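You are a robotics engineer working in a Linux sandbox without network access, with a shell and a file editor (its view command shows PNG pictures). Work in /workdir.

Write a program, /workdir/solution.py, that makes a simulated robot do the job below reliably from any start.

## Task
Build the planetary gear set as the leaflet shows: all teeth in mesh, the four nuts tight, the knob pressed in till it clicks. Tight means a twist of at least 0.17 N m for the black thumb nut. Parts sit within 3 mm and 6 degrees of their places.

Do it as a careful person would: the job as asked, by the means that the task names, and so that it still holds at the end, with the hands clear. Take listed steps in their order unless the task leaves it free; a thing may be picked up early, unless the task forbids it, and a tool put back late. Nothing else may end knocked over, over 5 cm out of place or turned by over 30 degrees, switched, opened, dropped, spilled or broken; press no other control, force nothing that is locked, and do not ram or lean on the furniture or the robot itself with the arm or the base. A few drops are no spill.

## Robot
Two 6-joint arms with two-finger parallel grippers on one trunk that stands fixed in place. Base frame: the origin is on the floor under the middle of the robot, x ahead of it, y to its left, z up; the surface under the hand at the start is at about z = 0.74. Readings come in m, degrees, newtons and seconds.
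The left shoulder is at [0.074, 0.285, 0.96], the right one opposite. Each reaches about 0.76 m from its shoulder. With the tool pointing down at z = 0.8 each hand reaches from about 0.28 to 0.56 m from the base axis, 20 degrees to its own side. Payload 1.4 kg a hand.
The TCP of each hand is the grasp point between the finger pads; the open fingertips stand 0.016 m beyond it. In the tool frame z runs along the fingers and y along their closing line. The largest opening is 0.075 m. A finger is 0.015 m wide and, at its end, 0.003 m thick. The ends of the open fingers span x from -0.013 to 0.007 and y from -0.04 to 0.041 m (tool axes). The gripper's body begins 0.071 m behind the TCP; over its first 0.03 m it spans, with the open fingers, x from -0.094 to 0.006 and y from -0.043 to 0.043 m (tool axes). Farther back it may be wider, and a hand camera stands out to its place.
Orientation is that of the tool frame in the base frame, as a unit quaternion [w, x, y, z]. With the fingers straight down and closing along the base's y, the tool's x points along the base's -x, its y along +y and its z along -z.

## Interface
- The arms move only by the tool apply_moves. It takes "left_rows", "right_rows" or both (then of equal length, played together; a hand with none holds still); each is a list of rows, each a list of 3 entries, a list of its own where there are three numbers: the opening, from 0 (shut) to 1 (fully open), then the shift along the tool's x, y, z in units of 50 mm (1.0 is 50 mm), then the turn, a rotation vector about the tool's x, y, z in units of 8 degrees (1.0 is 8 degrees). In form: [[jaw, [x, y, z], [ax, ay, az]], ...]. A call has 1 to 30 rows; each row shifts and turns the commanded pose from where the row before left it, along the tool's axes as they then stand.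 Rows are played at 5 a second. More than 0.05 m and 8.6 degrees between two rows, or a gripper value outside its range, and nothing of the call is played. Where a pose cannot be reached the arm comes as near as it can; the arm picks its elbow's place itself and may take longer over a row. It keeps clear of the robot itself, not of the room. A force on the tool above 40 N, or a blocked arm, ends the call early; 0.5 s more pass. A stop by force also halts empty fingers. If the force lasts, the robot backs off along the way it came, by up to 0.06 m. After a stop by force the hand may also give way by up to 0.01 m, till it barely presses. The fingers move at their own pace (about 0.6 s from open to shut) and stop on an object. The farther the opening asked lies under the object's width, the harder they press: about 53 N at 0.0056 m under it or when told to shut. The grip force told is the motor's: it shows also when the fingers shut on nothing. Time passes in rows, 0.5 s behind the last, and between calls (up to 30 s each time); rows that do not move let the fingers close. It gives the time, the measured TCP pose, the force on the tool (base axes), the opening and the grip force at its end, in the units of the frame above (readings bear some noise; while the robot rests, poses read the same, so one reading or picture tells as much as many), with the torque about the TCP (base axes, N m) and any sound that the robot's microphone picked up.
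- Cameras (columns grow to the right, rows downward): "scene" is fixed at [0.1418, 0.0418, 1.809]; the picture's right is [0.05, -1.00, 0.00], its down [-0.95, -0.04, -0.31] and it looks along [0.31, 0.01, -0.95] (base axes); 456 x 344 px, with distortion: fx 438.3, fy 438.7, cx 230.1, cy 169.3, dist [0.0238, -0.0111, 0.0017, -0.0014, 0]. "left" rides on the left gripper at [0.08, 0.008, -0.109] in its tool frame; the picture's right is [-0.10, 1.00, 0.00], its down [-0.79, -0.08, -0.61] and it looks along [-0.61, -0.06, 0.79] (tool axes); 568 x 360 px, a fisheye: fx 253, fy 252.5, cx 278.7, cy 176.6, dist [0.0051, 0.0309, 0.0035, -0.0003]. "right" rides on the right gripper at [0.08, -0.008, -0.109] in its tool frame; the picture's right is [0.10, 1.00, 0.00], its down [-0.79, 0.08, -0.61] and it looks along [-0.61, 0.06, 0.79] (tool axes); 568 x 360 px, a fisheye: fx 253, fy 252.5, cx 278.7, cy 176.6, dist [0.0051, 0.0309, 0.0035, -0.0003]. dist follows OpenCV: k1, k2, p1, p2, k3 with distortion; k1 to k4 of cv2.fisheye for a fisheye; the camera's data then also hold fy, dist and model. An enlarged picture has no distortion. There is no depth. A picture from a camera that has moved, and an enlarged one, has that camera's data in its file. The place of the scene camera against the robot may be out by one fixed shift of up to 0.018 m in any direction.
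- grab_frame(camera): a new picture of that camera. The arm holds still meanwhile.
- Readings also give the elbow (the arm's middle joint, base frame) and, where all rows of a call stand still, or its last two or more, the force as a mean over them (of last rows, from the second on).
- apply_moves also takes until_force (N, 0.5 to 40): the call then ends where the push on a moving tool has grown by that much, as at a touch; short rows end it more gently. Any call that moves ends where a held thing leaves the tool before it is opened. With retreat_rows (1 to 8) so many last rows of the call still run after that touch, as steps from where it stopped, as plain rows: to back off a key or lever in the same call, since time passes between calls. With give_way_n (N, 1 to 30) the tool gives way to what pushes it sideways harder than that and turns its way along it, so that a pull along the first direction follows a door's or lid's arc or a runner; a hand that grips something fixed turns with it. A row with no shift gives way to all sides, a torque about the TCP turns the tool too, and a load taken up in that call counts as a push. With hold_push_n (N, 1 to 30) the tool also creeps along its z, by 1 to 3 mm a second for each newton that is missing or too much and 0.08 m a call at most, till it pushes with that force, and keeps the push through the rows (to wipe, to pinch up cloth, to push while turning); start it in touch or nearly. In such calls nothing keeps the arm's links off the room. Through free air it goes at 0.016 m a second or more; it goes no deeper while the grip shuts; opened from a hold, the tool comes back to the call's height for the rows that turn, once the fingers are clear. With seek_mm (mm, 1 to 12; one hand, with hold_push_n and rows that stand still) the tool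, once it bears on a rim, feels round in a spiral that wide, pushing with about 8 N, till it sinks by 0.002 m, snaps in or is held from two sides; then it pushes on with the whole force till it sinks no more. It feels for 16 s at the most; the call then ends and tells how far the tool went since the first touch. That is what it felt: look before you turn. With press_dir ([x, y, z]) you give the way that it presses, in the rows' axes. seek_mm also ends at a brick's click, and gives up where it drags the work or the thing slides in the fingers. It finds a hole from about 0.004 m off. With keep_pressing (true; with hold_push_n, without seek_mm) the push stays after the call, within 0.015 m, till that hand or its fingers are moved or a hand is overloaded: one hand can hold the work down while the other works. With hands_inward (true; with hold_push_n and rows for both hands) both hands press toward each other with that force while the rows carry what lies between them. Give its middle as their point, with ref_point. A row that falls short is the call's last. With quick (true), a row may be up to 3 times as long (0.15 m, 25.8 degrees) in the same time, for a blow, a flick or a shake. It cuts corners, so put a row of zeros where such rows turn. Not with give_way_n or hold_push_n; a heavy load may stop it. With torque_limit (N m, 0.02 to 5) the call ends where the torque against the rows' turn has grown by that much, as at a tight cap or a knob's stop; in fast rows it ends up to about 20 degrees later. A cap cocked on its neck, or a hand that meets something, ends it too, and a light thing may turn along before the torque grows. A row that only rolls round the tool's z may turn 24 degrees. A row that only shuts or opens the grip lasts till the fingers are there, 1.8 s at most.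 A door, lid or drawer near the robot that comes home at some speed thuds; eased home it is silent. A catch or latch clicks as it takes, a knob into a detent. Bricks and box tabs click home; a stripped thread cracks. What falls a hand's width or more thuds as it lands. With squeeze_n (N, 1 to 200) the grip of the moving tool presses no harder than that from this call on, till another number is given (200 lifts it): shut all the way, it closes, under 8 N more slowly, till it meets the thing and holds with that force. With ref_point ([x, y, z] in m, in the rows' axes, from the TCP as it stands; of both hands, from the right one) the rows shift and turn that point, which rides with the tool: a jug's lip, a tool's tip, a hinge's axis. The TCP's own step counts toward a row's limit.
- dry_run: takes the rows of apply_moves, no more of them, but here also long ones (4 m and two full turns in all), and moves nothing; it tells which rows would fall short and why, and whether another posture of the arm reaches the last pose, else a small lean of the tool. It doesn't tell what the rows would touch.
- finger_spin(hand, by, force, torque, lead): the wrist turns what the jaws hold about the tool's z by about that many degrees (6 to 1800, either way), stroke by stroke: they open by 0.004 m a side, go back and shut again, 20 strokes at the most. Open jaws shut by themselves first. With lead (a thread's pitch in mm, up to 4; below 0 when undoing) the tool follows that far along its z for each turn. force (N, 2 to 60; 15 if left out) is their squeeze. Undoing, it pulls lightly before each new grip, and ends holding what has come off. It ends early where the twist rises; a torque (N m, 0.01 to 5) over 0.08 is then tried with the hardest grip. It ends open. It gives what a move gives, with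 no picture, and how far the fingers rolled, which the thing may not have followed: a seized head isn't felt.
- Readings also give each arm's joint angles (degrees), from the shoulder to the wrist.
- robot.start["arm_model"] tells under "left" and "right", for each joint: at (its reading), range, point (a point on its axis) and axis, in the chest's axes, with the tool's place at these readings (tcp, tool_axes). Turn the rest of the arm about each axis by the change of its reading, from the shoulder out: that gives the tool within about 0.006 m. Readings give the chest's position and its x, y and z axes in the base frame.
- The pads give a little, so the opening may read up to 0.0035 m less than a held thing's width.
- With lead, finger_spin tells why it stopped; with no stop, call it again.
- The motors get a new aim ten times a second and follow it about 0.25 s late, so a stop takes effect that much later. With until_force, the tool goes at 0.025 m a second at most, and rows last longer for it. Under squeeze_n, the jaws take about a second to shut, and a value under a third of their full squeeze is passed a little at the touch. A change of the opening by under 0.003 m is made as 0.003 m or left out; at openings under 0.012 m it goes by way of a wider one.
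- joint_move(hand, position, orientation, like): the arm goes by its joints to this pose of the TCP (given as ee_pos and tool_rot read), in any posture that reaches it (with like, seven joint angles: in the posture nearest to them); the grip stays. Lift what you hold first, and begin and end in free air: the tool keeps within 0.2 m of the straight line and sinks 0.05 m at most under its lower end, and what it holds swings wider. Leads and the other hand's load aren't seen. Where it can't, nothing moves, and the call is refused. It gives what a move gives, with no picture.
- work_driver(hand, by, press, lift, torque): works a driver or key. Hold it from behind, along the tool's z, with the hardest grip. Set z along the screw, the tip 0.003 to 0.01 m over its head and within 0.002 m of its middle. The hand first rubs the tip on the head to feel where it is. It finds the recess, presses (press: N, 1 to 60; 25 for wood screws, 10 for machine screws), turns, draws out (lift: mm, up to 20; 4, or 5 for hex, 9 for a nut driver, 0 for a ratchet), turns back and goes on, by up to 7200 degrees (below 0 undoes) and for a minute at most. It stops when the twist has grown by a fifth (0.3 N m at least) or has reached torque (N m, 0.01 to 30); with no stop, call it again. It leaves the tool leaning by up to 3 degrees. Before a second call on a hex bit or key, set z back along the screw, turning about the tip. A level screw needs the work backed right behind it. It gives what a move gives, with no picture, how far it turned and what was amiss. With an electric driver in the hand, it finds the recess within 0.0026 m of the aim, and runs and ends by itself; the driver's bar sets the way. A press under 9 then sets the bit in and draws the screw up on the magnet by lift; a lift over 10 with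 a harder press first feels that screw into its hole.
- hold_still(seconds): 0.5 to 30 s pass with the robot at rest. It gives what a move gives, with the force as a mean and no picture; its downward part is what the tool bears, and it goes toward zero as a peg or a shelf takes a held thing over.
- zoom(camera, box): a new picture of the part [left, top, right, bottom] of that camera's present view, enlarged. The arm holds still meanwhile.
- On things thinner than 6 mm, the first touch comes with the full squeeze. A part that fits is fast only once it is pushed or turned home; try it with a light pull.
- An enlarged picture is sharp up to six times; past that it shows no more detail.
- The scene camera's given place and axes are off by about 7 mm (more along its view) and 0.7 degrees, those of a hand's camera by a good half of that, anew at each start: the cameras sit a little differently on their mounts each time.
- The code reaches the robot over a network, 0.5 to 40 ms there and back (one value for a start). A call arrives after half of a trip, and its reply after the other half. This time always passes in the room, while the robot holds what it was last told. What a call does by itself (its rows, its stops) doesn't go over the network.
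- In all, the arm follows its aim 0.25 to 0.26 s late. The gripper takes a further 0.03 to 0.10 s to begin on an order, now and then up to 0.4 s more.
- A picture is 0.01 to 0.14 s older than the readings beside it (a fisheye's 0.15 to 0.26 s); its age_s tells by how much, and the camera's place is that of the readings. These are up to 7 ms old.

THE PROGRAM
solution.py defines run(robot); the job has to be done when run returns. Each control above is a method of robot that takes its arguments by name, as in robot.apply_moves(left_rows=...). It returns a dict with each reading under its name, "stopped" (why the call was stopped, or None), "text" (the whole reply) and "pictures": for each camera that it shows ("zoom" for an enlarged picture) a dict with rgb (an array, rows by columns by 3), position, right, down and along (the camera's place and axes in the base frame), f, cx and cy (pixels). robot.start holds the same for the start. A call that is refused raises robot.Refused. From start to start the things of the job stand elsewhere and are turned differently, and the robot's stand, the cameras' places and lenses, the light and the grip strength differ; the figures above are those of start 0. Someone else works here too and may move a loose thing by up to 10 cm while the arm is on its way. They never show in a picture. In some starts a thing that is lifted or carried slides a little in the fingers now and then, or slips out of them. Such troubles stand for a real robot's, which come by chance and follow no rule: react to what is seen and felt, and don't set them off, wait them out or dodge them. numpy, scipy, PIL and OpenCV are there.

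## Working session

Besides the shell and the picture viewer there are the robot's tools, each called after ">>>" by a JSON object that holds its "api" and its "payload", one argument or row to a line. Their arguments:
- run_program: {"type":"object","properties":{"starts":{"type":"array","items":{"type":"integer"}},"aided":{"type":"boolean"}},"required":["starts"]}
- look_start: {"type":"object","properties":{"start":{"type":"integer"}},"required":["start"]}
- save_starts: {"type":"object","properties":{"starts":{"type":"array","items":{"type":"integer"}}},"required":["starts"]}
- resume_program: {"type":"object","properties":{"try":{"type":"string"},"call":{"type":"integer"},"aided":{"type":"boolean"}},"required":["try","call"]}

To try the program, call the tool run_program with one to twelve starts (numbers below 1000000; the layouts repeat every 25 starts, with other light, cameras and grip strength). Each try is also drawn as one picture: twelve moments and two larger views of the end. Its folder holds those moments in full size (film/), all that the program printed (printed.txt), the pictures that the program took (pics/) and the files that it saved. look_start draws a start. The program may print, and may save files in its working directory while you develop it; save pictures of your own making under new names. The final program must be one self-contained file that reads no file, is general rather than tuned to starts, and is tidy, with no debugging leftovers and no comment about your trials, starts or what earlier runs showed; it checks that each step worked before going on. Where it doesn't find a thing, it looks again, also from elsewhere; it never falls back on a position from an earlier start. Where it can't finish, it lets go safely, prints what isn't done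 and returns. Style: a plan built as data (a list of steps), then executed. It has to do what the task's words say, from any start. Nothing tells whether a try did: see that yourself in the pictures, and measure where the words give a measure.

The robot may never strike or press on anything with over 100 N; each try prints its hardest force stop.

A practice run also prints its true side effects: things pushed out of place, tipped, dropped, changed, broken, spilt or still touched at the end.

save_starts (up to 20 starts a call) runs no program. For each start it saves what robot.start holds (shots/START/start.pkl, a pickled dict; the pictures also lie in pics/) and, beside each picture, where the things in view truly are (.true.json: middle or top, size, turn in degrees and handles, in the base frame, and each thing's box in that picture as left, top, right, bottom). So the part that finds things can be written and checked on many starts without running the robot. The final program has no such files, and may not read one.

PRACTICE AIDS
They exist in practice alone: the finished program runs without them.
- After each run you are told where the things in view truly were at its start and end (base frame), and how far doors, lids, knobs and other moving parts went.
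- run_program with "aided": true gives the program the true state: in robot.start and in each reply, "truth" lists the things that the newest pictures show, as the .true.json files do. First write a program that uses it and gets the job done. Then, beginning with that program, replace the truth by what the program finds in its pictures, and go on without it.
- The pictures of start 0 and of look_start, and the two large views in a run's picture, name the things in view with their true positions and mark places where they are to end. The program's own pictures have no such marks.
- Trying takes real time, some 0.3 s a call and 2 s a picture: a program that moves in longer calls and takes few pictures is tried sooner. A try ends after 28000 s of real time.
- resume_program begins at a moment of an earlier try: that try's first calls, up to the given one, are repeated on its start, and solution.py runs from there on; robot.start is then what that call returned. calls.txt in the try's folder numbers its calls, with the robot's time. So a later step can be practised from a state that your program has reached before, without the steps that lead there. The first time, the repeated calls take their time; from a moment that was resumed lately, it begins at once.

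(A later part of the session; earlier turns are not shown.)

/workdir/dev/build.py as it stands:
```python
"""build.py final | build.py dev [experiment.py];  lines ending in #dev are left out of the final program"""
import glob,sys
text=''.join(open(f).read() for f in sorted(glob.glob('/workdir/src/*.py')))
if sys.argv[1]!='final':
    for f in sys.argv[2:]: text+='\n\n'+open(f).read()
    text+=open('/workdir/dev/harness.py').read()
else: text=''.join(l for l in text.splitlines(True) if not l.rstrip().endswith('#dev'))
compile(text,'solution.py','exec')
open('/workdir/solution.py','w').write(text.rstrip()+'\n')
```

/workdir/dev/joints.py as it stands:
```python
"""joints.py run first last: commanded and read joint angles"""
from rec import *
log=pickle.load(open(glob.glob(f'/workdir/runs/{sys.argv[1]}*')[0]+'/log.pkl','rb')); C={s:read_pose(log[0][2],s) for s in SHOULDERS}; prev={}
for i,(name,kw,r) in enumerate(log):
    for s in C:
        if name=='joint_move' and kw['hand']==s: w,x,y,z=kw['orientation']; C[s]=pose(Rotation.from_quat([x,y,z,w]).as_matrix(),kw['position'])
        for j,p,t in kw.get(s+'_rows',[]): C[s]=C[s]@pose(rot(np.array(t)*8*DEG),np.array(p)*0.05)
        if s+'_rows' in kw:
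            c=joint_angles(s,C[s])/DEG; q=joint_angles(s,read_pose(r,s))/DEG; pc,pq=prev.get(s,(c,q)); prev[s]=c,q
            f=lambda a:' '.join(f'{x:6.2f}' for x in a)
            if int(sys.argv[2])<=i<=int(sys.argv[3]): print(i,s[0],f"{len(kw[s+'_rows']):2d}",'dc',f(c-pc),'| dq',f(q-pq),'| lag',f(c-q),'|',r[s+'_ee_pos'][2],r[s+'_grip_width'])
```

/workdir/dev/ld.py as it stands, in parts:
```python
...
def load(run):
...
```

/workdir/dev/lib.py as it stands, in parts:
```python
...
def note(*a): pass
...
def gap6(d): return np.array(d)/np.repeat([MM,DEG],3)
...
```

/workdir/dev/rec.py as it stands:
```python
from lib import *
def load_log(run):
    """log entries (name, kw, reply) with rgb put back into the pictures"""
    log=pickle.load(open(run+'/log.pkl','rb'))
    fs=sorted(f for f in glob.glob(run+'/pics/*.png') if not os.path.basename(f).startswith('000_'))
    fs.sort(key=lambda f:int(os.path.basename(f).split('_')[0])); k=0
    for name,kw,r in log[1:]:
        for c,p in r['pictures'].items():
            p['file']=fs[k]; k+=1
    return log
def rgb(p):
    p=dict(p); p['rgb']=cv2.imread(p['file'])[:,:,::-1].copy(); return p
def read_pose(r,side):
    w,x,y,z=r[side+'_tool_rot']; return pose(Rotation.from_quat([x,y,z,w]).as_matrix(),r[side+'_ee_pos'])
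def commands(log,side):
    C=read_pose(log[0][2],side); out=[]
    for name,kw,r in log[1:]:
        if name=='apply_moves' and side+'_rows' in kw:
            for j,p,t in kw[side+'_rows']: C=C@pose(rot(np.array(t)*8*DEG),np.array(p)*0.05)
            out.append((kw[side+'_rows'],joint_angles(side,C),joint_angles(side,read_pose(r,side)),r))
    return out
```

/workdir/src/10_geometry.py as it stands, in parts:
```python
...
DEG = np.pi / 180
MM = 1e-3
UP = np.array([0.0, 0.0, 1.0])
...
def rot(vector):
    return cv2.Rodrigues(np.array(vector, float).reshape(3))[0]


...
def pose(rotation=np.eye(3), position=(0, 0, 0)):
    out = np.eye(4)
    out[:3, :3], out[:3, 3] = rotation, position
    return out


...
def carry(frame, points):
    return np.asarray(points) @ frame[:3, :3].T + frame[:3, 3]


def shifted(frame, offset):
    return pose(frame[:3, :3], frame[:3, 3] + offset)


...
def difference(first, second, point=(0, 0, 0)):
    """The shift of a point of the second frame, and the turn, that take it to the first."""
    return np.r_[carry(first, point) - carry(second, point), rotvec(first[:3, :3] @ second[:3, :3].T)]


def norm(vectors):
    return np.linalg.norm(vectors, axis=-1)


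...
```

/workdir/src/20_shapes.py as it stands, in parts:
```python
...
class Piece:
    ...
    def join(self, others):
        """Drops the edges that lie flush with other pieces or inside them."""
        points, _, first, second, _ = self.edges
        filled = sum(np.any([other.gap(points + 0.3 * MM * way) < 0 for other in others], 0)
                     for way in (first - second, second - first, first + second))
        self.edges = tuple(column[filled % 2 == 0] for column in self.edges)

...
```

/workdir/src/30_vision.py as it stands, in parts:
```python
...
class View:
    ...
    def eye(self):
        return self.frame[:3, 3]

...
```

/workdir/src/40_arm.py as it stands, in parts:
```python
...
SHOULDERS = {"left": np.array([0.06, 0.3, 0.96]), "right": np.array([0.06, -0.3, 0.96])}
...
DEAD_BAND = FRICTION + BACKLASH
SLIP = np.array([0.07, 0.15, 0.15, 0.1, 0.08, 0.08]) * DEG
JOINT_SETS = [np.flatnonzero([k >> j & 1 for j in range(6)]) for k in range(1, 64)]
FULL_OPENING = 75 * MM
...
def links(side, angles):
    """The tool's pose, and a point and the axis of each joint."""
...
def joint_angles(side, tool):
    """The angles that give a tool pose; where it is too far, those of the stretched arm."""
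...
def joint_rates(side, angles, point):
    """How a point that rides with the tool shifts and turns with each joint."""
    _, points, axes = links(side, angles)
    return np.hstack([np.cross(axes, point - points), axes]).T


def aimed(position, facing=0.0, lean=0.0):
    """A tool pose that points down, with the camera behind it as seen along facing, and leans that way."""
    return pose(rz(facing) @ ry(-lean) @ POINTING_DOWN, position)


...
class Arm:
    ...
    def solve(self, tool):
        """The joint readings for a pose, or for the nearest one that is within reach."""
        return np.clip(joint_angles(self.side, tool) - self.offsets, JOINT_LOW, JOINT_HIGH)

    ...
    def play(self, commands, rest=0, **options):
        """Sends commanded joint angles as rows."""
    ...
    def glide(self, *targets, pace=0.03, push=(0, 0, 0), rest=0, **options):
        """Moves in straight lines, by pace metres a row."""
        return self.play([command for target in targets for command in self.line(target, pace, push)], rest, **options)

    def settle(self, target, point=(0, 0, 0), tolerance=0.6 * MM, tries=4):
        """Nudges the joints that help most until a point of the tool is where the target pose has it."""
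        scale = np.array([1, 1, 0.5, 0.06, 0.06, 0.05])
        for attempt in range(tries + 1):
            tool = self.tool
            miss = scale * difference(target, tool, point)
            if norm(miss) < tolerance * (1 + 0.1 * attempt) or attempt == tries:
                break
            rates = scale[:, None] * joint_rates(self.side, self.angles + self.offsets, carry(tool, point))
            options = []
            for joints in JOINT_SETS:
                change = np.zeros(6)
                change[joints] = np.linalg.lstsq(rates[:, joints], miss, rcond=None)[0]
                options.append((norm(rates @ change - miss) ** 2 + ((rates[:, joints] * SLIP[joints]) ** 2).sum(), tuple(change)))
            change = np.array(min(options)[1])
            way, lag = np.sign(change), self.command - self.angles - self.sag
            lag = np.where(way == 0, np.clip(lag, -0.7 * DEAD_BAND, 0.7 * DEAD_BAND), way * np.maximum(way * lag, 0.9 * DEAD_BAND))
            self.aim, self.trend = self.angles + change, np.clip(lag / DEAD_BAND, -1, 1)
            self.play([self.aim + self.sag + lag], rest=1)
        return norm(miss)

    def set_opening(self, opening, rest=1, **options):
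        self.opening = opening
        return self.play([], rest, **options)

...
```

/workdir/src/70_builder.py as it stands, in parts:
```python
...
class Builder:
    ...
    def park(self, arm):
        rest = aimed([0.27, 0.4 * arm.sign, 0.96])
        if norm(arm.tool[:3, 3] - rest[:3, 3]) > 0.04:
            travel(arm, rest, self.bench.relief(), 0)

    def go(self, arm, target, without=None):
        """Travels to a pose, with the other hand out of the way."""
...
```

```bash
cd /workdir/dev; python joints.py 017_start0 328 337; python - <<'E'
from rec import *
log=pickle.load(open('/workdir/runs/017_start0/log.pkl','rb'))
for i in range(332,337): print(log[i][2]['right_joint angles'])
E
```

```text
328 r 17 dc -47.05  38.17 -61.31  25.68  10.70  40.56 | dq -46.99  36.74 -61.13  25.22  10.47  40.17 | lag   0.07   0.90  -0.46   0.26   0.31   0.24 | 0.8284 0.075
330 r 17 dc  -4.50   8.08  -8.45  10.17   0.03  86.83 | dq  -4.38   8.38  -7.50  10.00   0.28  86.77 | lag  -0.05   0.59  -1.41   0.43   0.06   0.29 | 0.7948 0.0381
332 r  4 dc  -0.04   1.80   1.37  -3.13  -0.08  -0.30 | dq   0.03   1.69  -0.18  -1.82  -0.04  -0.13 | lag  -0.12   0.71   0.14  -0.88   0.01   0.12 | 0.781 0.0381
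333 r  2 dc   0.08  -0.00  -0.85  -0.26  -0.66   0.00 | dq   0.06   0.40   0.15  -1.09  -0.30   0.31 | lag  -0.09   0.31  -0.85  -0.05  -0.35  -0.19 | 0.7772 0.0381
334 r  2 dc  -0.00  -1.01   0.01   1.25   0.07  -0.48 | dq   0.04  -0.10  -0.28   1.27   0.01  -0.30 | lag  -0.13  -0.60  -0.57  -0.07  -0.29  -0.37 | 0.7792 0.0381
335 r  2 dc  -0.00   0.42  -1.11   0.00   0.00   0.12 | dq   0.01  -0.24  -1.08  -0.13  -0.15  -0.05 | lag  -0.14   0.06  -0.60   0.06  -0.14  -0.20 | 0.7862 0.0381
336 r  1 dc   0.00   0.00   0.00   0.00   0.00   0.00 | dq  -0.07   0.03  -0.11   0.08  -0.00   0.02 | lag  -0.07   0.02  -0.49  -0.01  -0.14  -0.22 | 0.7864 0.0207
337 r  4 dc  -0.00  -1.34  -3.49   5.15  -0.00  -0.00 | dq   0.03  -0.63  -4.39   5.51   0.05  -0.06 | lag  -0.11  -0.68   0.41  -0.37  -0.19  -0.16 | 0.8111 0.0
[-5.7, 69.8, 0.0, 40.9, 67.7, 88.6, 83.6]
[-5.7, 70.2, 0.0, 41.2, 66.5, 88.2, 83.7]
[-5.7, 70.0, 0.0, 41.0, 67.8, 88.3, 83.4]
[-5.6, 69.8, 0.0, 39.8, 67.7, 88.2, 83.5]
[-5.7, 69.8, 0.0, 39.9, 67.7, 88.2, 83.4]
```

```bash
cd /workdir; cat > exp/e5.py <<'E'
def experiment(robot):
    b = Builder(robot); arm = b.arms[1]
    b.park(b.arms[0]); b.park(arm)
    b.go(arm, aimed([0.30, -0.02, 0.88], 0.5, 0))
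    def show(tag): note(tag, "lag", " ".join(f"{x:5.2f}" for x in (arm.command - arm.motors) / DEG), "|", " ".join(f"{x:5.1f}" for x in gap6(difference(links("right", arm.motors)[0], links("right", arm.command)[0]))))
    def down(d): return joint_angles("right", shifted(links("right", arm.command)[0], -UP * d * MM))
    for k in range(20): arm.play([down(1.0 * (i + 1)) for i in range(1)] if k else [down(i + 1.0) for i in range(14)], 1); show("1mm")
    for k in range(12):
        c = down(1.0); w = np.array([0, 0, 0, 0, 0, 3 * DEG])
        arm.play([c + w, c - w, c], 1); show("wiggle")
    for k in range(12):
        c = down(4.0)
        arm.play([c], 1); show("4mm")
E
python dev/build.py dev exp/e5.py
```

```text
(no output)
```

>>> {"api": "run_program", "payload": {
  "starts": [2]
}}

```text
start 2: the program ran to its end; ended at 59 s after 49 calls; force stops 0; side effects: none; picture: runs/020_start2/film.png
truly, at the start (base frame, m): gear base middle [0.484, 0.109, 0.769], turned -88.0 degrees; ring gear middle [0.481, 0.494, 0.754], turned -33.0 degrees; sun gear middle [0.439, 0.279, 0.758], turned 105.0 degrees; cross bridge middle [0.575, 0.303, 0.751], turned -154.0 degrees; brass bushing middle [0.431, -0.111, 0.759], turned 156.0 degrees; planet gear middle [0.532, -0.021, 0.758], turned -1.0 degrees; brass bushing middle [0.492, -0.305, 0.759], turned -74.0 degrees; planet gear middle [0.512, -0.1, 0.758], turned -78.0 degrees; brass bushing middle [0.428, -0.158, 0.759], turned -79.0 degrees; planet gear middle [0.555, -0.206, 0.758], turned -68.0 degrees; brass bushing middle [0.491, -0.278, 0.759], turned -90.0 degrees; planet gear middle [0.545, -0.311, 0.758], turned 118.0 degrees; black thumb nut middle [0.565, -0.07, 0.753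], turned -143.0 degrees; black thumb nut middle [0.434, -0.041, 0.753], turned -70.0 degrees; black thumb nut middle [0.442, -0.231, 0.753], turned -145.0 degrees; black thumb nut middle [0.451, -0.284, 0.753], turned 86.0 degrees
truly, at the end (base frame, m): gear base middle [0.484, 0.109, 0.769], turned -88.0 degrees; ring gear middle [0.481, 0.494, 0.754], turned -33.0 degrees; sun gear middle [0.439, 0.279, 0.758], turned 105.0 degrees; cross bridge middle [0.575, 0.303, 0.751], turned -154.0 degrees; brass bushing middle [0.431, -0.111, 0.759], turned 156.0 degrees; planet gear middle [0.532, -0.021, 0.758], turned -1.0 degrees; brass bushing middle [0.492, -0.305, 0.759], turned -74.0 degrees; planet gear middle [0.512, -0.1, 0.758], turned -78.0 degrees; brass bushing middle [0.428, -0.158, 0.759], turned -79.0 degrees; planet gear middle [0.555, -0.206, 0.758], turned -68.0 degrees; brass bushing middle [0.491, -0.278, 0.759], turned -90.0 degrees; planet gear middle [0.545, -0.311, 0.758], turned 118.0 degrees; black thumb nut middle [0.565, -0.07, 0.753], turned -143.0 degrees; black thumb nut middle [0.434, -0.041, 0.753], turned -70.0 degrees; black thumb nut middle [0.442, -0.231, 0.753], turned -145.0 degrees; black thumb nut middle [0.451, -0.284, 0.753], turned 86.0 degrees
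calls 50 wall 41 cpu 0
```

```bash
cd /workdir; cat runs/020_start2/notes.txt
```

```text
6 1mm lag  0.05  0.55  0.65 -0.61  0.15  0.14 |   1.2   1.4   6.1   0.5  -0.3   0.1
7 1mm lag  0.09  0.68  0.50 -0.63  0.14  0.13 |   1.0   0.7   6.4   0.5  -0.3   0.0
8 1mm lag  0.09  0.55  0.60 -0.74  0.15  0.15 |   0.9   0.6   6.0   0.4  -0.2   0.1
9 1mm lag  0.07  0.49  0.75 -0.71  0.14  0.14 |   1.4   1.4   6.2   0.5  -0.3   0.1
10 1mm lag  0.02  0.55  0.72 -0.75  0.13  0.14 |   1.0   1.3   6.5   0.5  -0.3   0.1
11 1mm lag  0.09  0.60  0.50 -0.50  0.14  0.12 |   1.3   1.1   5.8   0.5  -0.3   0.0
12 1mm lag  0.03  0.47  0.51 -0.40  0.13  0.12 |   1.2   1.5   5.0   0.5  -0.3   0.1
13 1mm lag  0.10  0.58  0.43 -0.42  0.16  0.13 |   1.3   1.0   5.4   0.5  -0.3   0.0
14 1mm lag  0.12  0.52  0.34 -0.30  0.13  0.14 |   1.4   0.8   4.6   0.5  -0.3   0.0
15 1mm lag  0.06  0.56  0.30 -0.31  0.16  0.12 |   0.9   1.0   4.7   0.5  -0.3   0.1
16 1mm lag  0.04  0.62  0.42 -0.50  0.13  0.12 |   0.9   1.0   5.6   0.5  -0.3   0.1
17 1mm lag  0.02  0.44  0.51 -0.66  0.16  0.12 |   0.4   0.8   5.0   0.3  -0.1   0.1
18 1mm lag  0.07  0.47  0.41 -0.35  0.15  0.12 |   1.2   1.2   4.6   0.5  -0.2   0.0
19 1mm lag  0.07  0.55  0.52 -0.56  0.15  0.12 |   1.1   1.1   5.6   0.5  -0.2   0.0
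20 1mm lag  0.01  0.66  0.36 -0.46  0.14  0.11 |   0.7   1.2   5.7   0.5  -0.3   0.1
21 1mm lag  0.10  0.69  0.27 -0.33  0.15  0.13 |   1.2   0.9   5.4   0.6  -0.3   0.0
22 1mm lag  0.09  0.63  0.31 -0.33  0.16  0.13 |   1.2   1.0   5.2   0.6  -0.3   0.0
23 1mm lag  0.10  0.67  0.38 -0.44  0.16  0.13 |   1.3   1.0   5.8   0.6  -0.3   0.0
24 1mm lag  0.09  0.67  0.35 -0.39  0.16  0.12 |   1.2   1.1   5.6   0.6  -0.3   0.0
25 1mm lag  0.08  0.73  0.46 -0.57  0.17  0.12 |   1.2   1.1   6.5   0.6  -0.3   0.0
26 wiggle lag  0.11  0.71 -0.16  0.20  0.14  0.34 |   1.3   0.6   3.7   0.7  -0.4   0.2
27 wiggle lag  0.12  0.62 -0.05 -0.01  0.13  0.53 |   1.1   0.1   3.7   0.5  -0.3   0.4
28 wiggle lag  0.20  0.40  0.08 -0.17  0.16  0.15 |   1.1  -0.2   2.9   0.3  -0.1  -0.1
29 wiggle lag -0.09  0.47 -0.15  0.10 -0.04  0.25 |   0.1   0.5   2.3   0.3  -0.3   0.3
30 wiggle lag  0.01  0.53 -0.13 -0.05  0.05  0.21 |   0.1  -0.0   2.8   0.3  -0.2   0.2
31 wiggle lag  0.09  0.59 -0.38  0.45  0.05  0.33 |   1.1   0.2   2.0   0.5  -0.4   0.2
32 wiggle lag  0.09  0.43 -0.19  0.07  0.07  0.33 |   0.5  -0.4   2.0   0.3  -0.2   0.2
33 wiggle lag  0.08  0.51 -0.09  0.17  0.04  0.44 |   1.3   0.4   2.7   0.5  -0.4   0.4
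34 wiggle lag  0.10  0.35 -0.00  0.26  0.05  0.34 |   1.7   0.8   1.9   0.5  -0.4   0.2
35 wiggle lag -0.02  0.37  0.11 -0.20 -0.02  0.41 |   0.5   0.3   2.8   0.2  -0.2   0.4
36 wiggle lag  0.08  0.41  0.06 -0.07 -0.01  0.30 |   1.2   0.2   2.7   0.3  -0.3   0.2
37 wiggle lag  0.10  0.47  0.13 -0.17  0.06  0.52 |   1.3   0.2   3.5   0.4  -0.2   0.4
38 4mm lag  0.10  0.60  0.52 -0.41  0.05  0.52 |   2.4   1.3   5.7   0.6  -0.4   0.4
39 4mm lag  0.09  0.58  0.42 -0.35  0.07  0.52 |   2.1   1.2   5.2   0.5  -0.4   0.4
40 4mm lag  0.12  0.60  0.43 -0.40  0.05  0.53 |   2.3   1.0   5.4   0.5  -0.4   0.4
41 4mm lag  0.04  0.72  0.16 -0.27  0.05  0.43 |   1.3   0.8   5.1   0.5  -0.4   0.4
42 4mm lag  0.12  0.68  0.17 -0.27  0.03  0.45 |   1.8   0.4   4.9   0.4  -0.4   0.3
43 4mm lag  0.11  0.49  0.19 -0.11  0.03  0.44 |   2.0   0.8   3.7   0.4  -0.4   0.3
44 4mm lag  0.11  0.78  0.03 -0.19  0.04  0.45 |   1.6   0.4   5.0   0.5  -0.4   0.3
45 4mm lag  0.18  0.82  0.01 -0.21  0.04  0.46 |   1.9   0.0   5.2   0.5  -0.4   0.3
46 4mm lag  0.21  0.60  0.08 -0.10  0.04  0.44 |   2.3   0.2   4.0   0.5  -0.4   0.2
47 4mm lag  0.21  0.62  0.27 -0.32  0.05  0.44 |   2.5   0.5   4.8   0.5  -0.3   0.2
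48 4mm lag  0.20  0.61  0.22 -0.27  0.04  0.44 |   2.5   0.5   4.6   0.4  -0.3   0.2
49 4mm lag  0.19  0.81  0.19 -0.36  0.05  0.43 |   2.4   0.6   5.8   0.5  -0.4   0.2
```

```bash
cd /workdir; python - <<'E'
p='src/40_arm.py'; s=open(p).read()
a=s.index('    def settle('); b=s.index('    def set_opening(')
s=s[:a]+'''    def ease(self, target, point, share=1.0):
        """In free air, goes a share of the way from where the tool truly is to a pose, true above all at one of its points.

        Joints that go on in the same direction keep their lag, which is why a slow descent is exact."""
        scale, tool = np.array([1, 1, 0.7, 0.05, 0.05, 0.04]), self.tool
        miss = scale * difference(target, tool, point)
        rates = scale[:, None] * joint_rates(self.side, self.angles + self.offsets, carry(tool, point))
        options = []
        for joints in JOINT_SETS:
            change = np.zeros(6)
            change[joints] = np.linalg.solve(rates[:, joints].T @ rates[:, joints] + np.eye(len(joints)) * 2e-5, rates[:, joints].T @ miss)
            options.append((norm(rates @ change - miss) ** 2 + ((rates[:, joints] * SLIP[joints]) ** 2).sum(), tuple(change)))
        change = np.array(min(options)[1]) * share
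        way, before = np.sign(change), self.command
        self.sag = np.where(way * self.trend < 0, self.sag, np.clip(before - self.angles - DEAD_BAND * self.trend, -MOST_SAG, MOST_SAG))
        self.aim, self.trend = self.angles + change, np.where(way == 0, self.trend, way)
        return self.play(np.linspace(before, self.aim + self.sag + DEAD_BAND * self.trend, 5)[1:], rest=1)

    def approach(self, target, point):
        """Comes down onto a pose from a little above it."""
        return all(self.ease(target, point, share) for share in (0.5, 0.6, 1.0))

'''+s[b:]
s=s.replace("JOINT_SETS = [np.flatnonzero([k >> j & 1 for j in range(6)]) for k in range(1, 64)]","JOINT_SETS = [np.flatnonzero([first, 1, 1, 1, fifth, sixth]) for first, fifth, sixth in product((0, 1), repeat=3)]\nMOST_SAG = 1.5 * DEG")
open(p,'w').write(s)
E
cat > exp/e5.py <<'E'
def experiment(robot):
    b = Builder(robot); arm = b.arms[1]
    b.park(b.arms[0]); b.park(arm)
    rng = np.random.default_rng(2); point = UP * 0.03
    for k, (x, y, z, f, l) in enumerate([(0.30, -0.02, 0.83, 0.7, 0), (0.33, 0.04, 0.83, 0.0, 0), (0.28, -0.04, 0.83, 1.5, 0), (0.52, -0.3, 0.83, 0, 0), (0.6, -0.2, 0.83, 0.1, 15), (0.34, 0.0, 0.83, 0.7, 20)]):
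        T = aimed([x, y, z], f, l * DEG)
        b.go(arm, shifted(T, UP * 0.014))
        for rep in range(3):
            t = shifted(T, rng.normal(size=3) * [1.5, 1.5, 0] * MM)
            out = [gap6(difference(t, arm.tool, point))[:3]]
            for share in (0.5, 0.6, 1.0):
                arm.ease(t, point, share); out.append(gap6(difference(t, arm.tool, point))[:3])
            r = gap6(difference(t, arm.tool, point))[3:]
            arm.ease(shifted(t, -UP * 0.004), point); out.append(gap6(difference(t, arm.tool, point))[:3])
            note(k, *out, "rot", r)
            if rep < 2: arm.glide(shifted(T, UP * 0.012), pace=0.006)
E
python dev/build.py dev exp/e5.py
```

```text
(no output)
```

>>> {"api": "run_program", "payload": {
  "starts": [2,0]
}}

```text
start 2: the program ran to its end; ended at 152 s after 94 calls; force stops 0; side effects: none; picture: runs/021_start2/film.png
truly, at the start (base frame, m): gear base middle [0.484, 0.109, 0.769], turned -88.0 degrees; ring gear middle [0.481, 0.494, 0.754], turned -33.0 degrees; sun gear middle [0.439, 0.279, 0.758], turned 105.0 degrees; cross bridge middle [0.575, 0.303, 0.751], turned -154.0 degrees; brass bushing middle [0.431, -0.111, 0.759], turned 156.0 degrees; planet gear middle [0.532, -0.021, 0.758], turned -1.0 degrees; brass bushing middle [0.492, -0.305, 0.759], turned -74.0 degrees; planet gear middle [0.512, -0.1, 0.758], turned -78.0 degrees; brass bushing middle [0.428, -0.158, 0.759], turned -79.0 degrees; planet gear middle [0.555, -0.206, 0.758], turned -68.0 degrees; brass bushing middle [0.491, -0.278, 0.759], turned -90.0 degrees; planet gear middle [0.545, -0.311, 0.758], turned 118.0 degrees; black thumb nut middle [0.565, -0.07, 0.753], turned -143.0 degrees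; black thumb nut middle [0.434, -0.041, 0.753], turned -70.0 degrees; black thumb nut middle [0.442, -0.231, 0.753], turned -145.0 degrees; black thumb nut middle [0.451, -0.284, 0.753], turned 86.0 degrees
truly, at the end (base frame, m): gear base middle [0.484, 0.109, 0.769], turned -88.0 degrees; ring gear middle [0.481, 0.494, 0.754], turned -33.0 degrees; sun gear middle [0.439, 0.279, 0.758], turned 105.0 degrees; cross bridge middle [0.575, 0.303, 0.751], turned -154.0 degrees; brass bushing middle [0.431, -0.111, 0.759], turned 156.0 degrees; planet gear middle [0.532, -0.021, 0.758], turned -1.0 degrees; brass bushing middle [0.492, -0.305, 0.759], turned -74.0 degrees; planet gear middle [0.512, -0.1, 0.758], turned -78.0 degrees; brass bushing middle [0.428, -0.158, 0.759], turned -79.0 degrees; planet gear middle [0.555, -0.206, 0.758], turned -68.0 degrees; brass bushing middle [0.491, -0.278, 0.759], turned -90.0 degrees; planet gear middle [0.545, -0.311, 0.758], turned 118.0 degrees; black thumb nut middle [0.565, -0.07, 0.753], turned -143.0 degrees; black thumb nut middle [0.434, -0.041, 0.753], turned -70.0 degrees; black thumb nut middle [0.442, -0.231, 0.753], turned -145.0 degrees; black thumb nut middle [0.451, -0.284, 0.753], turned 86.0 degrees
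calls 95 wall 100 cpu 1

start 0: the program ran to its end; ended at 148 s after 94 calls; force stops 0; side effects: none; picture: runs/021_start0/film.png
truly, at the start (base frame, m): gear base middle [0.513, -0.01, 0.769], turned -9.0 degrees; ring gear middle [0.421, 0.398, 0.754], turned -142.0 degrees; sun gear middle [0.508, 0.169, 0.758], turned 133.0 degrees; cross bridge middle [0.527, 0.249, 0.751], turned 91.0 degrees; brass bushing middle [0.497, -0.128, 0.759], turned 106.0 degrees; planet gear middle [0.555, -0.162, 0.758], turned -90.0 degrees; brass bushing middle [0.598, -0.144, 0.753], turned 33.0 degrees; planet gear middle [0.582, -0.223, 0.758], turned -21.0 degrees; brass bushing middle [0.524, -0.392, 0.759], turned -174.0 degrees; planet gear middle [0.586, -0.298, 0.758], turned -154.0 degrees; brass bushing middle [0.479, -0.219, 0.759], turned 120.0 degrees; planet gear middle [0.569, -0.369, 0.758], turned 11.0 degrees; black thumb nut middle [0.459, -0.157, 0.753], turned 65.0 degrees; black thumb nut middle [0.444, -0.276, 0.753], turned 93.0 degrees; black thumb nut middle [0.497, -0.271, 0.753], turned -51.0 degrees; black thumb nut middle [0.481, -0.429, 0.75], turned 123.0 degrees
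truly, at the end (base frame, m): gear base middle [0.513, -0.01, 0.769], turned -9.0 degrees; ring gear middle [0.421, 0.398, 0.754], turned -142.0 degrees; sun gear middle [0.508, 0.169, 0.758], turned 133.0 degrees; cross bridge middle [0.527, 0.249, 0.751], turned 91.0 degrees; brass bushing middle [0.497, -0.128, 0.759], turned 106.0 degrees; planet gear middle [0.555, -0.162, 0.758], turned -90.0 degrees; brass bushing middle [0.598, -0.144, 0.753], turned 33.0 degrees; planet gear middle [0.582, -0.223, 0.758], turned -21.0 degrees; brass bushing middle [0.524, -0.392, 0.759], turned -174.0 degrees; planet gear middle [0.586, -0.298, 0.758], turned -154.0 degrees; brass bushing middle [0.479, -0.219, 0.759], turned 120.0 degrees; planet gear middle [0.569, -0.369, 0.758], turned 11.0 degrees; black thumb nut middle [0.459, -0.157, 0.753], turned 65.0 degrees; black thumb nut middle [0.444, -0.276, 0.753], turned 93.0 degrees; black thumb nut middle [0.497, -0.271, 0.753], turned -51.0 degrees; black thumb nut middle [0.481, -0.429, 0.75], turned 123.0 degrees
calls 95 wall 103 cpu 1
```

```bash
cd /workdir; cat runs/021_start2/notes.txt; echo; cat runs/021_start0/notes.txt
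```

```text
9 0 [2.7 0.5 -14.2] [1.7 -0.7 -6.0] [1.5 -0.4 -1.7] [0.4 -0.2 0.2] [-0.5 -0.7 2.5] rot [0.2 0.0 0.1]
14 0 [-4.1 3.4 -12.7] [-3.4 1.8 -7.4] [-1.0 0.7 -2.4] [2.2 -0.5 -0.2] [1.1 -0.6 3.6] rot [-0.1 -0.2 0.1]
19 0 [-0.4 0.7 -12.1] [-1.6 -0.7 -7.2] [0.1 0.9 -1.7] [0.2 0.8 0.1] [-0.7 -0.4 3.2] rot [-0.2 -0.3 0.1]
24 1 [-0.7 2.7 -14.3] [-2.2 0.7 -8.0] [-0.8 1.4 -2.6] [0.0 0.7 1.2] [-0.5 -1.7 4.4] rot [0.1 -0.4 -0.0]
29 1 [1.0 -2.6 -9.9] [-0.5 -1.4 -3.1] [-0.1 -0.4 0.0] [1.5 1.3 1.3] [1.2 0.9 3.8] rot [0.5 -0.1 -0.1]
34 1 [1.8 2.6 -10.3] [0.9 0.6 -5.9] [0.3 -0.0 -0.3] [0.1 -1.3 0.7] [0.8 -0.1 3.9] rot [-0.1 -0.2 -0.2]
39 2 [-0.6 1.2 -14.0] [1.0 0.1 -6.3] [-0.5 -1.4 -2.8] [0.3 0.6 0.4] [0.5 0.7 4.4] rot [0.2 0.1 -0.4]
44 2 [-0.4 1.0 -12.7] [1.8 -0.6 -6.1] [2.3 0.1 -1.9] [0.7 -0.6 1.2] [1.0 1.7 4.5] rot [-0.2 -0.0 -0.1]
49 2 [-2.4 0.7 -12.7] [-2.8 0.1 -7.8] [-0.6 0.5 -2.7] [-0.7 0.2 -0.2] [-0.7 0.1 2.9] rot [-0.1 -0.2 0.0]
54 3 [-4.8 2.2 -20.7] [1.8 0.2 -4.8] [3.9 0.3 -3.1] [-0.3 -0.1 0.4] [-2.3 -0.4 2.8] rot [-0.5 -0.0 0.3]
59 3 [0.0 -2.3 -12.8] [-2.1 -2.3 -7.7] [0.7 -0.8 -0.1] [0.6 -0.1 4.9] [0.3 -0.1 3.7] rot [0.3 -0.2 -0.1]
64 3 [3.3 0.4 -10.9] [2.4 0.4 -4.8] [2.1 0.3 -3.3] [0.2 -0.0 -0.3] [1.9 -0.0 8.8] rot [-0.2 -0.1 0.6]
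69 4 [14.5 0.4 -10.5] [9.0 -0.4 1.5] [6.0 -0.1 0.5] [1.5 1.1 2.3] [9.0 2.2 17.4] rot [0.2 0.9 0.2]
74 4 [22.6 3.5 7.8] [18.7 2.7 10.0] [7.6 1.9 5.2] [6.6 2.2 10.7] [12.4 2.5 20.8] rot [0.4 -0.5 0.1]
79 4 [20.3 1.7 -1.1] [10.8 1.2 5.1] [3.3 1.6 0.3] [0.9 1.4 2.6] [9.1 1.2 13.6] rot [0.4 0.8 -0.1]
84 5 [2.1 -3.9 -9.8] [4.5 -0.3 -3.7] [-0.4 0.9 -2.5] [1.3 0.7 1.0] [-0.4 -0.5 2.5] rot [0.0 -0.2 -0.2]
89 5 [-3.4 1.0 -15.5] [-1.2 -1.0 -8.5] [-0.2 -0.2 -4.6] [0.2 0.2 0.6] [0.1 -0.5 4.4] rot [-0.0 -0.1 -0.2]
94 5 [-3.3 -0.7 -12.2] [-2.6 -0.9 -7.2] [0.3 -0.1 -0.8] [0.8 -0.1 -0.3] [1.1 1.6 5.2] rot [-0.3 -0.3 -0.3]

9 0 [1.5 -4.2 -12.5] [0.6 -2.0 -8.3] [-0.4 2.2 -2.8] [-1.1 0.4 1.1] [1.7 2.7 6.1] rot [0.1 0.2 -0.1]
14 0 [-2.7 5.3 -11.4] [2.9 5.4 -2.6] [0.4 1.3 -1.5] [1.1 0.2 -0.5] [-1.3 -1.2 3.1] rot [-0.1 -0.3 0.1]
19 0 [-2.4 1.3 -12.8] [-2.9 0.2 -8.4] [-0.5 0.1 -3.4] [0.2 -0.3 0.3] [0.7 0.0 3.9] rot [-0.2 -0.2 0.4]
24 1 [-2.0 2.9 -15.6] [-1.1 0.6 -7.8] [-0.3 -0.4 -2.4] [1.5 1.6 2.0] [0.4 0.3 4.6] rot [0.3 -0.3 -0.1]
29 1 [0.7 -0.9 -9.7] [-0.9 -0.5 -4.6] [0.3 0.4 -0.1] [0.2 -0.0 1.4] [2.1 1.1 5.6] rot [0.0 -0.2 0.1]
34 1 [1.3 1.8 -10.2] [1.4 2.0 -4.4] [1.4 2.0 -0.9] [-1.1 -0.5 1.1] [-0.3 0.1 4.2] rot [-0.3 -0.0 0.5]
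39 2 [-0.2 -0.1 -13.8] [0.4 0.2 -6.8] [0.1 -0.0 -3.0] [0.5 0.6 1.9] [-0.1 -0.1 2.4] rot [0.5 0.3 -0.1]
44 2 [0.1 -1.8 -13.0] [0.9 -0.2 -5.8] [1.1 0.0 -3.0] [-1.5 -1.7 -0.5] [0.7 1.2 5.7] rot [-0.3 0.5 -0.0]
49 2 [-3.3 1.5 -13.5] [-2.5 -0.5 -8.5] [0.1 1.4 -1.8] [0.4 -0.3 0.4] [0.4 0.0 4.1] rot [-0.2 -0.2 0.0]
54 3 [-2.2 1.4 -17.2] [-0.1 0.7 -5.9] [-0.6 -0.4 -1.9] [-0.2 -0.4 -1.5] [3.4 -0.3 8.6] rot [-0.3 -0.1 0.3]
59 3 [1.4 -1.1 -11.0] [0.8 -0.6 -5.6] [2.3 -0.6 -0.7] [-1.9 -0.4 -0.4] [0.9 0.2 3.2] rot [0.5 0.3 0.1]
64 3 [3.4 0.2 -9.0] [4.9 -0.3 -1.0] [-0.1 0.3 -0.5] [-0.3 0.5 1.8] [0.7 -0.4 5.0] rot [-0.1 -0.2 0.2]
69 4 [12.4 2.0 -9.9] [6.8 1.8 -5.5] [12.7 1.8 12.5] [8.6 1.9 6.9] [11.7 1.3 19.5] rot [0.4 -0.5 0.3]
74 4 [21.9 3.6 4.3] [14.7 3.0 8.9] [13.3 3.2 10.1] [9.8 1.4 12.0] [9.3 1.5 18.7] rot [-0.1 -1.2 0.3]
79 4 [23.3 3.1 7.7] [18.5 4.1 11.1] [20.1 4.4 26.5] [7.6 1.6 2.5] [5.9 0.4 9.0] rot [0.2 -0.6 -0.1]
84 5 [6.6 1.0 -6.2] [3.1 -0.3 -3.6] [1.8 0.3 -2.5] [-1.3 -0.3 0.4] [0.4 1.1 5.7] rot [0.1 0.6 0.3]
89 5 [-4.0 2.5 -12.2] [0.4 0.2 -6.9] [0.6 0.2 -3.0] [-0.0 -0.1 0.9] [-0.7 -0.5 4.5] rot [-0.0 -0.3 0.1]
94 5 [-3.9 -0.8 -11.1] [-2.6 -0.2 -5.4] [-0.7 -1.5 -2.9] [0.8 -0.3 1.0] [0.6 0.4 4.4] rot [-0.1 -0.5 0.1]
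```

```bash
cd /workdir/dev; python joints.py 021_start0 5 34 | cut -c1-160
```

```text
5 r 18 dc  70.58  35.75 -21.58 -14.43   0.12  30.35 | dq  70.72  36.03 -21.01 -15.17  -0.14  30.60 | lag  -0.06   0.08  -0.05   0.46   0.07  -0.15 | 0.8425 0.07
6 r  5 dc  -0.64   0.32   1.62  -2.02  -0.00  -0.43 | dq  -0.55   0.10   0.83  -0.93  -0.00  -0.29 | lag  -0.16   0.30   0.74  -0.63   0.06  -0.28 | 0.8384 0.07
7 r  5 dc  -0.00   0.35   0.63  -0.91   0.98  -0.10 | dq  -0.08   0.10   1.21  -1.18   0.97  -0.34 | lag  -0.08   0.56   0.16  -0.36   0.08  -0.04 | 0.8328 0.07
8 r  5 dc  -0.00   0.47  -0.46  -0.42  -0.68  -0.00 | dq  -0.08   0.54   0.04  -0.74  -0.56   0.02 | lag   0.01   0.49  -0.34  -0.04  -0.05  -0.07 | 0.8289 0.07
9 r  5 dc  -0.00   0.27   1.27  -0.46  -0.31   0.00 | dq   0.02   0.47   0.58  -0.34  -0.12  -0.09 | lag  -0.01   0.29   0.35  -0.16  -0.24   0.02 | 0.8239 0.07
10 r  3 dc   0.35  -2.60  -2.65   3.74   0.17   0.73 | dq   0.16  -1.57  -1.71   3.03   0.01   0.27 | lag   0.18  -0.74  -0.58   0.55  -0.08   0.49 | 0.8414 0.0
11 r  5 dc   0.60   1.75   1.73  -1.74   0.00   0.64 | dq   0.57   0.94   0.77  -0.75  -0.15   0.72 | lag   0.21   0.07   0.37  -0.44   0.07   0.41 | 0.8326 0.0
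12 r  5 dc   0.14   0.11   0.04  -0.89   0.00  -0.00 | dq   0.15  -0.09   0.20  -1.23   0.10   0.01 | lag   0.19   0.27   0.21  -0.10  -0.03   0.40 | 0.8315 0.0
13 r  5 dc  -0.00   0.16   0.06  -0.43  -0.25  -0.00 | dq   0.09   0.05   0.15  -0.31  -0.20   0.23 | lag   0.10   0.39   0.11  -0.22  -0.08   0.16 | 0.8305 0.0
14 r  5 dc  -0.00   0.42   0.36  -0.94   0.86  -0.00 | dq  -0.02   0.40   0.14  -0.99   0.38  -0.02 | lag   0.12   0.40   0.33  -0.17   0.40   0.18 | 0.8268 0.0
15 r  3 dc  -1.15  -2.60  -2.65   3.74   0.08  -1.44 | dq  -0.94  -1.17  -1.93   3.30   0.14  -1.19 | lag  -0.09  -1.03  -0.39   0.26   0.34  -0.06 | 0.8428 0.0
16 r  5 dc   0.65   1.87   1.29  -1.72   0.00   0.76 | dq   0.31   0.10   0.82  -1.38   0.12   0.20 | lag   0.25   0.74   0.08  -0.08   0.23   0.50 | 0.8384 0.0
17 r  5 dc  -0.00   0.58   0.34  -0.55  -1.04   0.18 | dq  -0.01   0.52   0.44  -0.58  -0.73   0.21 | lag   0.26   0.80  -0.03  -0.05  -0.08   0.47 | 0.8334 0.0
18 r  5 dc  -0.00   0.42   0.15  -0.40   0.00   0.30 | dq   0.10   0.61  -0.06  -0.24   0.09   0.46 | lag   0.16   0.61   0.19  -0.21  -0.17   0.31 | 0.8297 0.0
19 r  5 dc  -0.00   0.34   0.35  -0.67   0.00  -1.05 | dq  -0.05   0.37   0.30  -0.52  -0.21  -0.63 | lag   0.21   0.58   0.24  -0.36   0.04  -0.11 | 0.8261 0.0
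20 r  8 dc  -1.74  10.06 -22.82  12.55   0.98  39.74 | dq  -1.48   9.96 -22.17  12.14   0.84  39.09 | lag  -0.04   0.68  -0.40   0.04   0.18   0.54 | 0.8456 0.0
21 r  5 dc   0.69   0.49   1.56  -1.79   0.00   0.18 | dq   0.52   0.60   0.71  -1.39   0.08   0.52 | lag   0.12   0.57   0.45  -0.36   0.10   0.19 | 0.8378 0.0
22 r  5 dc  -0.00   0.24   0.70  -0.96  -0.89  -0.57 | dq   0.07   0.52   0.38  -0.84  -0.41  -0.28 | lag   0.06   0.28   0.77  -0.48  -0.39  -0.10 | 0.8324 0.0
23 r  5 dc   0.00  -1.14   0.76  -0.76  -0.00  -0.12 | dq  -0.04  -0.06   1.19  -0.89  -0.09  -0.27 | lag   0.10  -0.80   0.34  -0.35  -0.30   0.05 | 0.828 0.07
24 r  5 dc  -0.00   1.56   0.01  -0.60   0.00  -0.00 | dq  -0.05   0.09   0.40  -0.90  -0.06   0.07 | lag   0.14   0.68  -0.06  -0.05  -0.23  -0.02 | 0.8254 0.0
25 r  3 dc  -0.60  -2.47  -2.53   3.49  -0.00  -0.11 | dq  -0.29  -0.71  -2.03   3.14   0.07  -0.06 | lag  -0.17  -1.09  -0.56   0.29  -0.30  -0.08 | 0.8397 0.0
26 r  5 dc  -0.00   1.70   1.86  -1.85   0.82  -0.00 | dq  -0.15  -0.01   1.13  -1.51   0.26  -0.04 | lag  -0.02   0.62   0.17  -0.04   0.26  -0.04 | 0.8346 0.0
27 r  5 dc  -0.00   0.02   0.62  -0.65  -0.84  -0.00 | dq   0.05   0.31   0.55  -0.55  -0.34   0.05 | lag  -0.07   0.34   0.24  -0.14  -0.25  -0.09 | 0.8302 0.0
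28 r  5 dc   0.00  -1.30   0.45  -0.51  -0.00  -0.00 | dq   0.05  -0.00   0.33  -0.49   0.01   0.05 | lag  -0.12  -0.96   0.36  -0.15  -0.25  -0.14 | 0.8287 0.0
29 r  5 dc  -0.00   1.60   0.49  -0.69   0.00  -0.18 | dq  -0.05   0.07   0.95  -0.79  -0.25  -0.05 | lag  -0.08   0.57  -0.11  -0.06   0.00  -0.28 | 0.8244 0.0
30 r  3 dc   0.26  -2.05  -3.31   3.84   0.37   0.57 | dq   0.10  -0.26  -3.20   3.72   0.23  -0.01 | lag   0.08  -1.21  -0.21   0.06   0.13   0.31 | 0.8401 0.0
31 r  5 dc  -0.00   1.97   1.39  -1.52   0.00   0.40 | dq  -0.07   0.08   1.19  -1.43   0.01   0.27 | lag   0.15   0.68  -0.01  -0.02   0.13   0.43 | 0.8343 0.0
32 r  5 dc  -0.00   0.20   0.21  -0.68  -0.00  -0.00 | dq  -0.07   0.41   0.09  -0.35  -0.17  -0.07 | lag   0.22   0.46   0.11  -0.36   0.30   0.51 | 0.8309 0.0
33 r  5 dc   0.00  -1.16   0.34  -0.86  -0.00  -0.00 | dq   0.12  -0.10   0.52  -1.31   0.28   0.35 | lag   0.11  -0.60  -0.07   0.09   0.02   0.16 | 0.8288 0.0
34 r  5 dc  -0.00   1.58   0.36  -0.38  -0.43  -0.87 | dq   0.04   0.20   0.40  -0.45  -0.33  -0.54 | lag   0.07   0.78  -0.11   0.16  -0.09  -0.17 | 0.8258 0.0
```

```bash
cd /workdir/dev; cat > t_lag2.py <<'E'
from rec import *
for run in sys.argv[1:]:
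    log=pickle.load(open(glob.glob(f'/workdir/runs/{run}*')[0]+'/log.pkl','rb')); C={s:read_pose(log[0][2],s) for s in SHOULDERS}; D=[]; prev={}
    for i,(name,kw,r) in enumerate(log):
        for s in C:
            if name=='joint_move' and kw['hand']==s: w,x,y,z=kw['orientation']; C[s]=pose(Rotation.from_quat([x,y,z,w]).as_matrix(),kw['position'])
            path=[joint_angles(s,C[s])]
            for j,p,t in kw.get(s+'_rows',[]): C[s]=C[s]@pose(rot(np.array(t)*8*DEG),np.array(p)*0.05); path.append(joint_angles(s,C[s]))
            if s+'_rows' in kw:
                if r['stopped']: C[s]=read_pose(r,s); continue
                path=np.array(path)/DEG; T=read_pose(r,s); q=joint_angles(s,T)/DEG
                # play operator with a wide band: is the joint dragged at the end?
                lag=np.zeros(6)
                for d in np.diff(path,axis=0): lag=np.clip(lag+d,-1,1)
                moving=np.diff(path,axis=0); last=[m for m in moving if np.abs(m).max()>1e-3][-1:] 
                if last and abs(r[s+'_contact_force'][2])<2.5 and s=='right': D.append((lag,path[-1]-q,np.abs(last[0]),norm((T[:3,3]-SHOULDERS[s])[:2])))
    W,L,V,R=(np.array(c) for c in zip(*D))
    print(run,len(D))
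    for j in range(6):
        o=[]
        for far in (0,1):
          for sg in (1,-1):
            m=(W[:,j]*sg>.99)&((R>.45)==far)
            o.append(f"{L[m,j].mean():5.2f}+-{L[m,j].std():.2f}({m.sum():2d})" if m.sum()>2 else '      -        ')
        m=np.abs(W[:,j])>.99; x=L[m,j]*W[m,j]; fast=V[m,j]>1
        print(' J',j+1,'near +,-  far +,-:',*o,f'| slow {x[~fast].mean():.2f} fast {x[fast].mean() if fast.any() else 0:.2f}')
E
python t_lag2.py 017_start0 017_start2 014_start1 014_start5 014_start16 2>/dev/null
```

```text
017_start0 146
 J 1 near +,-  far +,-:  0.17+-0.32(18) -0.09+-0.11(17)  0.17+-0.07( 4) -0.00+-0.09(11) | slow 0.07 fast 0.14
 J 2 near +,-  far +,-:  0.74+-0.32(34) -0.56+-0.23(22)  0.97+-0.34(21) -0.70+-0.27(13) | slow 0.79 fast 0.67
 J 3 near +,-  far +,-:  0.36+-0.34(27) -0.43+-0.42(25)  0.10+-0.50(16) -0.76+-0.64(14) | slow 0.38 fast 0.43
 J 4 near +,-  far +,-:  0.05+-0.30(27) -0.29+-0.96(31)  0.26+-0.45(15) -0.38+-0.31(14) | slow 0.29 fast 0.20
 J 5 near +,-  far +,-:  0.25+-0.24(10) -0.17+-0.15(11)  0.34+-0.08( 6) -0.25+-0.08( 5) | slow 0.24 fast 0.22
 J 6 near +,-  far +,-:  0.39+-0.18(14) -0.29+-0.20(21)  0.32+-0.17(10) -0.28+-0.11( 9) | slow 0.33 fast 0.30
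017_start2 105
 J 1 near +,-  far +,-:  0.04+-0.19(13) -0.16+-0.20(19)       -               -         | slow 0.13 fast 0.10
 J 2 near +,-  far +,-:  0.59+-0.42(31) -0.80+-0.38(23)  0.62+-0.40( 5)       -         | slow 0.74 fast 0.63
 J 3 near +,-  far +,-:  0.23+-0.55(27) -0.41+-0.49(22)       -         -0.22+-0.84( 4) | slow 0.37 fast 0.26
 J 4 near +,-  far +,-:  0.26+-0.33(28) -0.09+-0.36(32) -0.01+-0.48( 3)       -         | slow 0.09 fast 0.20
 J 5 near +,-  far +,-:  0.36+-0.24(13) -0.20+-0.10(13)       -               -         | slow 0.27 fast 0.31
 J 6 near +,-  far +,-:  0.24+-0.22(14) -0.39+-0.25(25)       -         -0.48+-0.03( 3) | slow 0.36 fast 0.31
014_start1 43
 J 1 near +,-  far +,-:  0.07+-0.16( 7) -0.19+-0.11(15)  0.11+-0.06(10) -0.21+-0.05( 8) | slow 0.16 fast 0.14
 J 2 near +,-  far +,-:  0.72+-0.34( 7) -0.58+-0.27(11)  0.81+-0.25(12) -0.80+-0.20( 7) | slow 0.73 fast 0.72
 J 3 near +,-  far +,-:  0.01+-0.29(12) -0.85+-0.37( 8) -0.17+-0.42( 9) -0.79+-0.47(10) | slow 0.35 fast 0.34
 J 4 near +,-  far +,-:  0.48+-0.28(10) -0.01+-0.25(11)  0.57+-0.41( 9)  0.06+-0.36(10) | slow 0.11 fast 0.29
 J 5 near +,-  far +,-:  0.15+-0.16( 6) -0.41+-0.11( 8)  0.28+-0.18( 7) -0.41+-0.14( 7) | slow 0.28 fast 0.34
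 J 6 near +,-  far +,-:  0.21+-0.20( 8) -0.19+-0.18(13)  0.36+-0.11(10) -0.34+-0.11(11) | slow 0.25 fast 0.28
014_start5 43
 J 1 near +,-  far +,-:  0.23+-0.10( 8) -0.27+-0.22(21)  0.26+-0.11( 5) -0.22+-0.15( 5) | slow 0.24 fast 0.27
 J 2 near +,-  far +,-:  0.52+-0.24(12) -0.70+-0.24(15)  0.77+-0.41( 8)       -         | slow 0.65 fast 0.67
 J 3 near +,-  far +,-:  0.34+-0.24(17) -0.23+-0.62( 8)  0.29+-0.16( 4) -0.61+-0.96( 7) | slow 0.43 fast 0.36
 J 4 near +,-  far +,-:  0.09+-0.34(12) -0.28+-0.21(17)  0.15+-0.47( 7) -0.23+-0.36( 6) | slow 0.18 fast 0.21
 J 5 near +,-  far +,-:  0.25+-0.18( 6) -0.38+-0.15( 9)  0.39+-0.02( 6) -0.23+-0.03( 3) | slow 0.27 fast 0.37
 J 6 near +,-  far +,-:  0.29+-0.16(11) -0.34+-0.27(18)  0.27+-0.23( 6) -0.23+-0.17( 6) | slow 0.28 fast 0.31
014_start16 43
 J 1 near +,-  far +,-:  0.11+-0.17( 7) -0.10+-0.13(14)  0.05+-0.08( 8) -0.13+-0.09( 7) | slow 0.10 fast 0.09
 J 2 near +,-  far +,-:  0.80+-0.20( 6) -0.39+-0.17(11)  1.27+-0.37(10) -0.14+-0.30( 7) | slow 0.60 fast 0.72
 J 3 near +,-  far +,-:  0.07+-0.36(12) -0.69+-0.22( 7) -0.91+-0.63( 9) -1.43+-0.86( 8) | slow 0.35 fast 0.22
 J 4 near +,-  far +,-:  0.22+-0.18(10) -0.14+-0.31(10)  0.49+-0.49(10)  0.07+-0.35( 9) | slow 0.23 fast 0.19
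 J 5 near +,-  far +,-:  0.22+-0.13( 4) -0.43+-0.12( 9)  0.33+-0.12(10) -0.47+-0.12( 9) | slow 0.41 fast 0.37
 J 6 near +,-  far +,-:  0.37+-0.20( 7) -0.12+-0.17(13)  0.37+-0.14(11) -0.26+-0.18(11) | slow 0.41 fast 0.24
```

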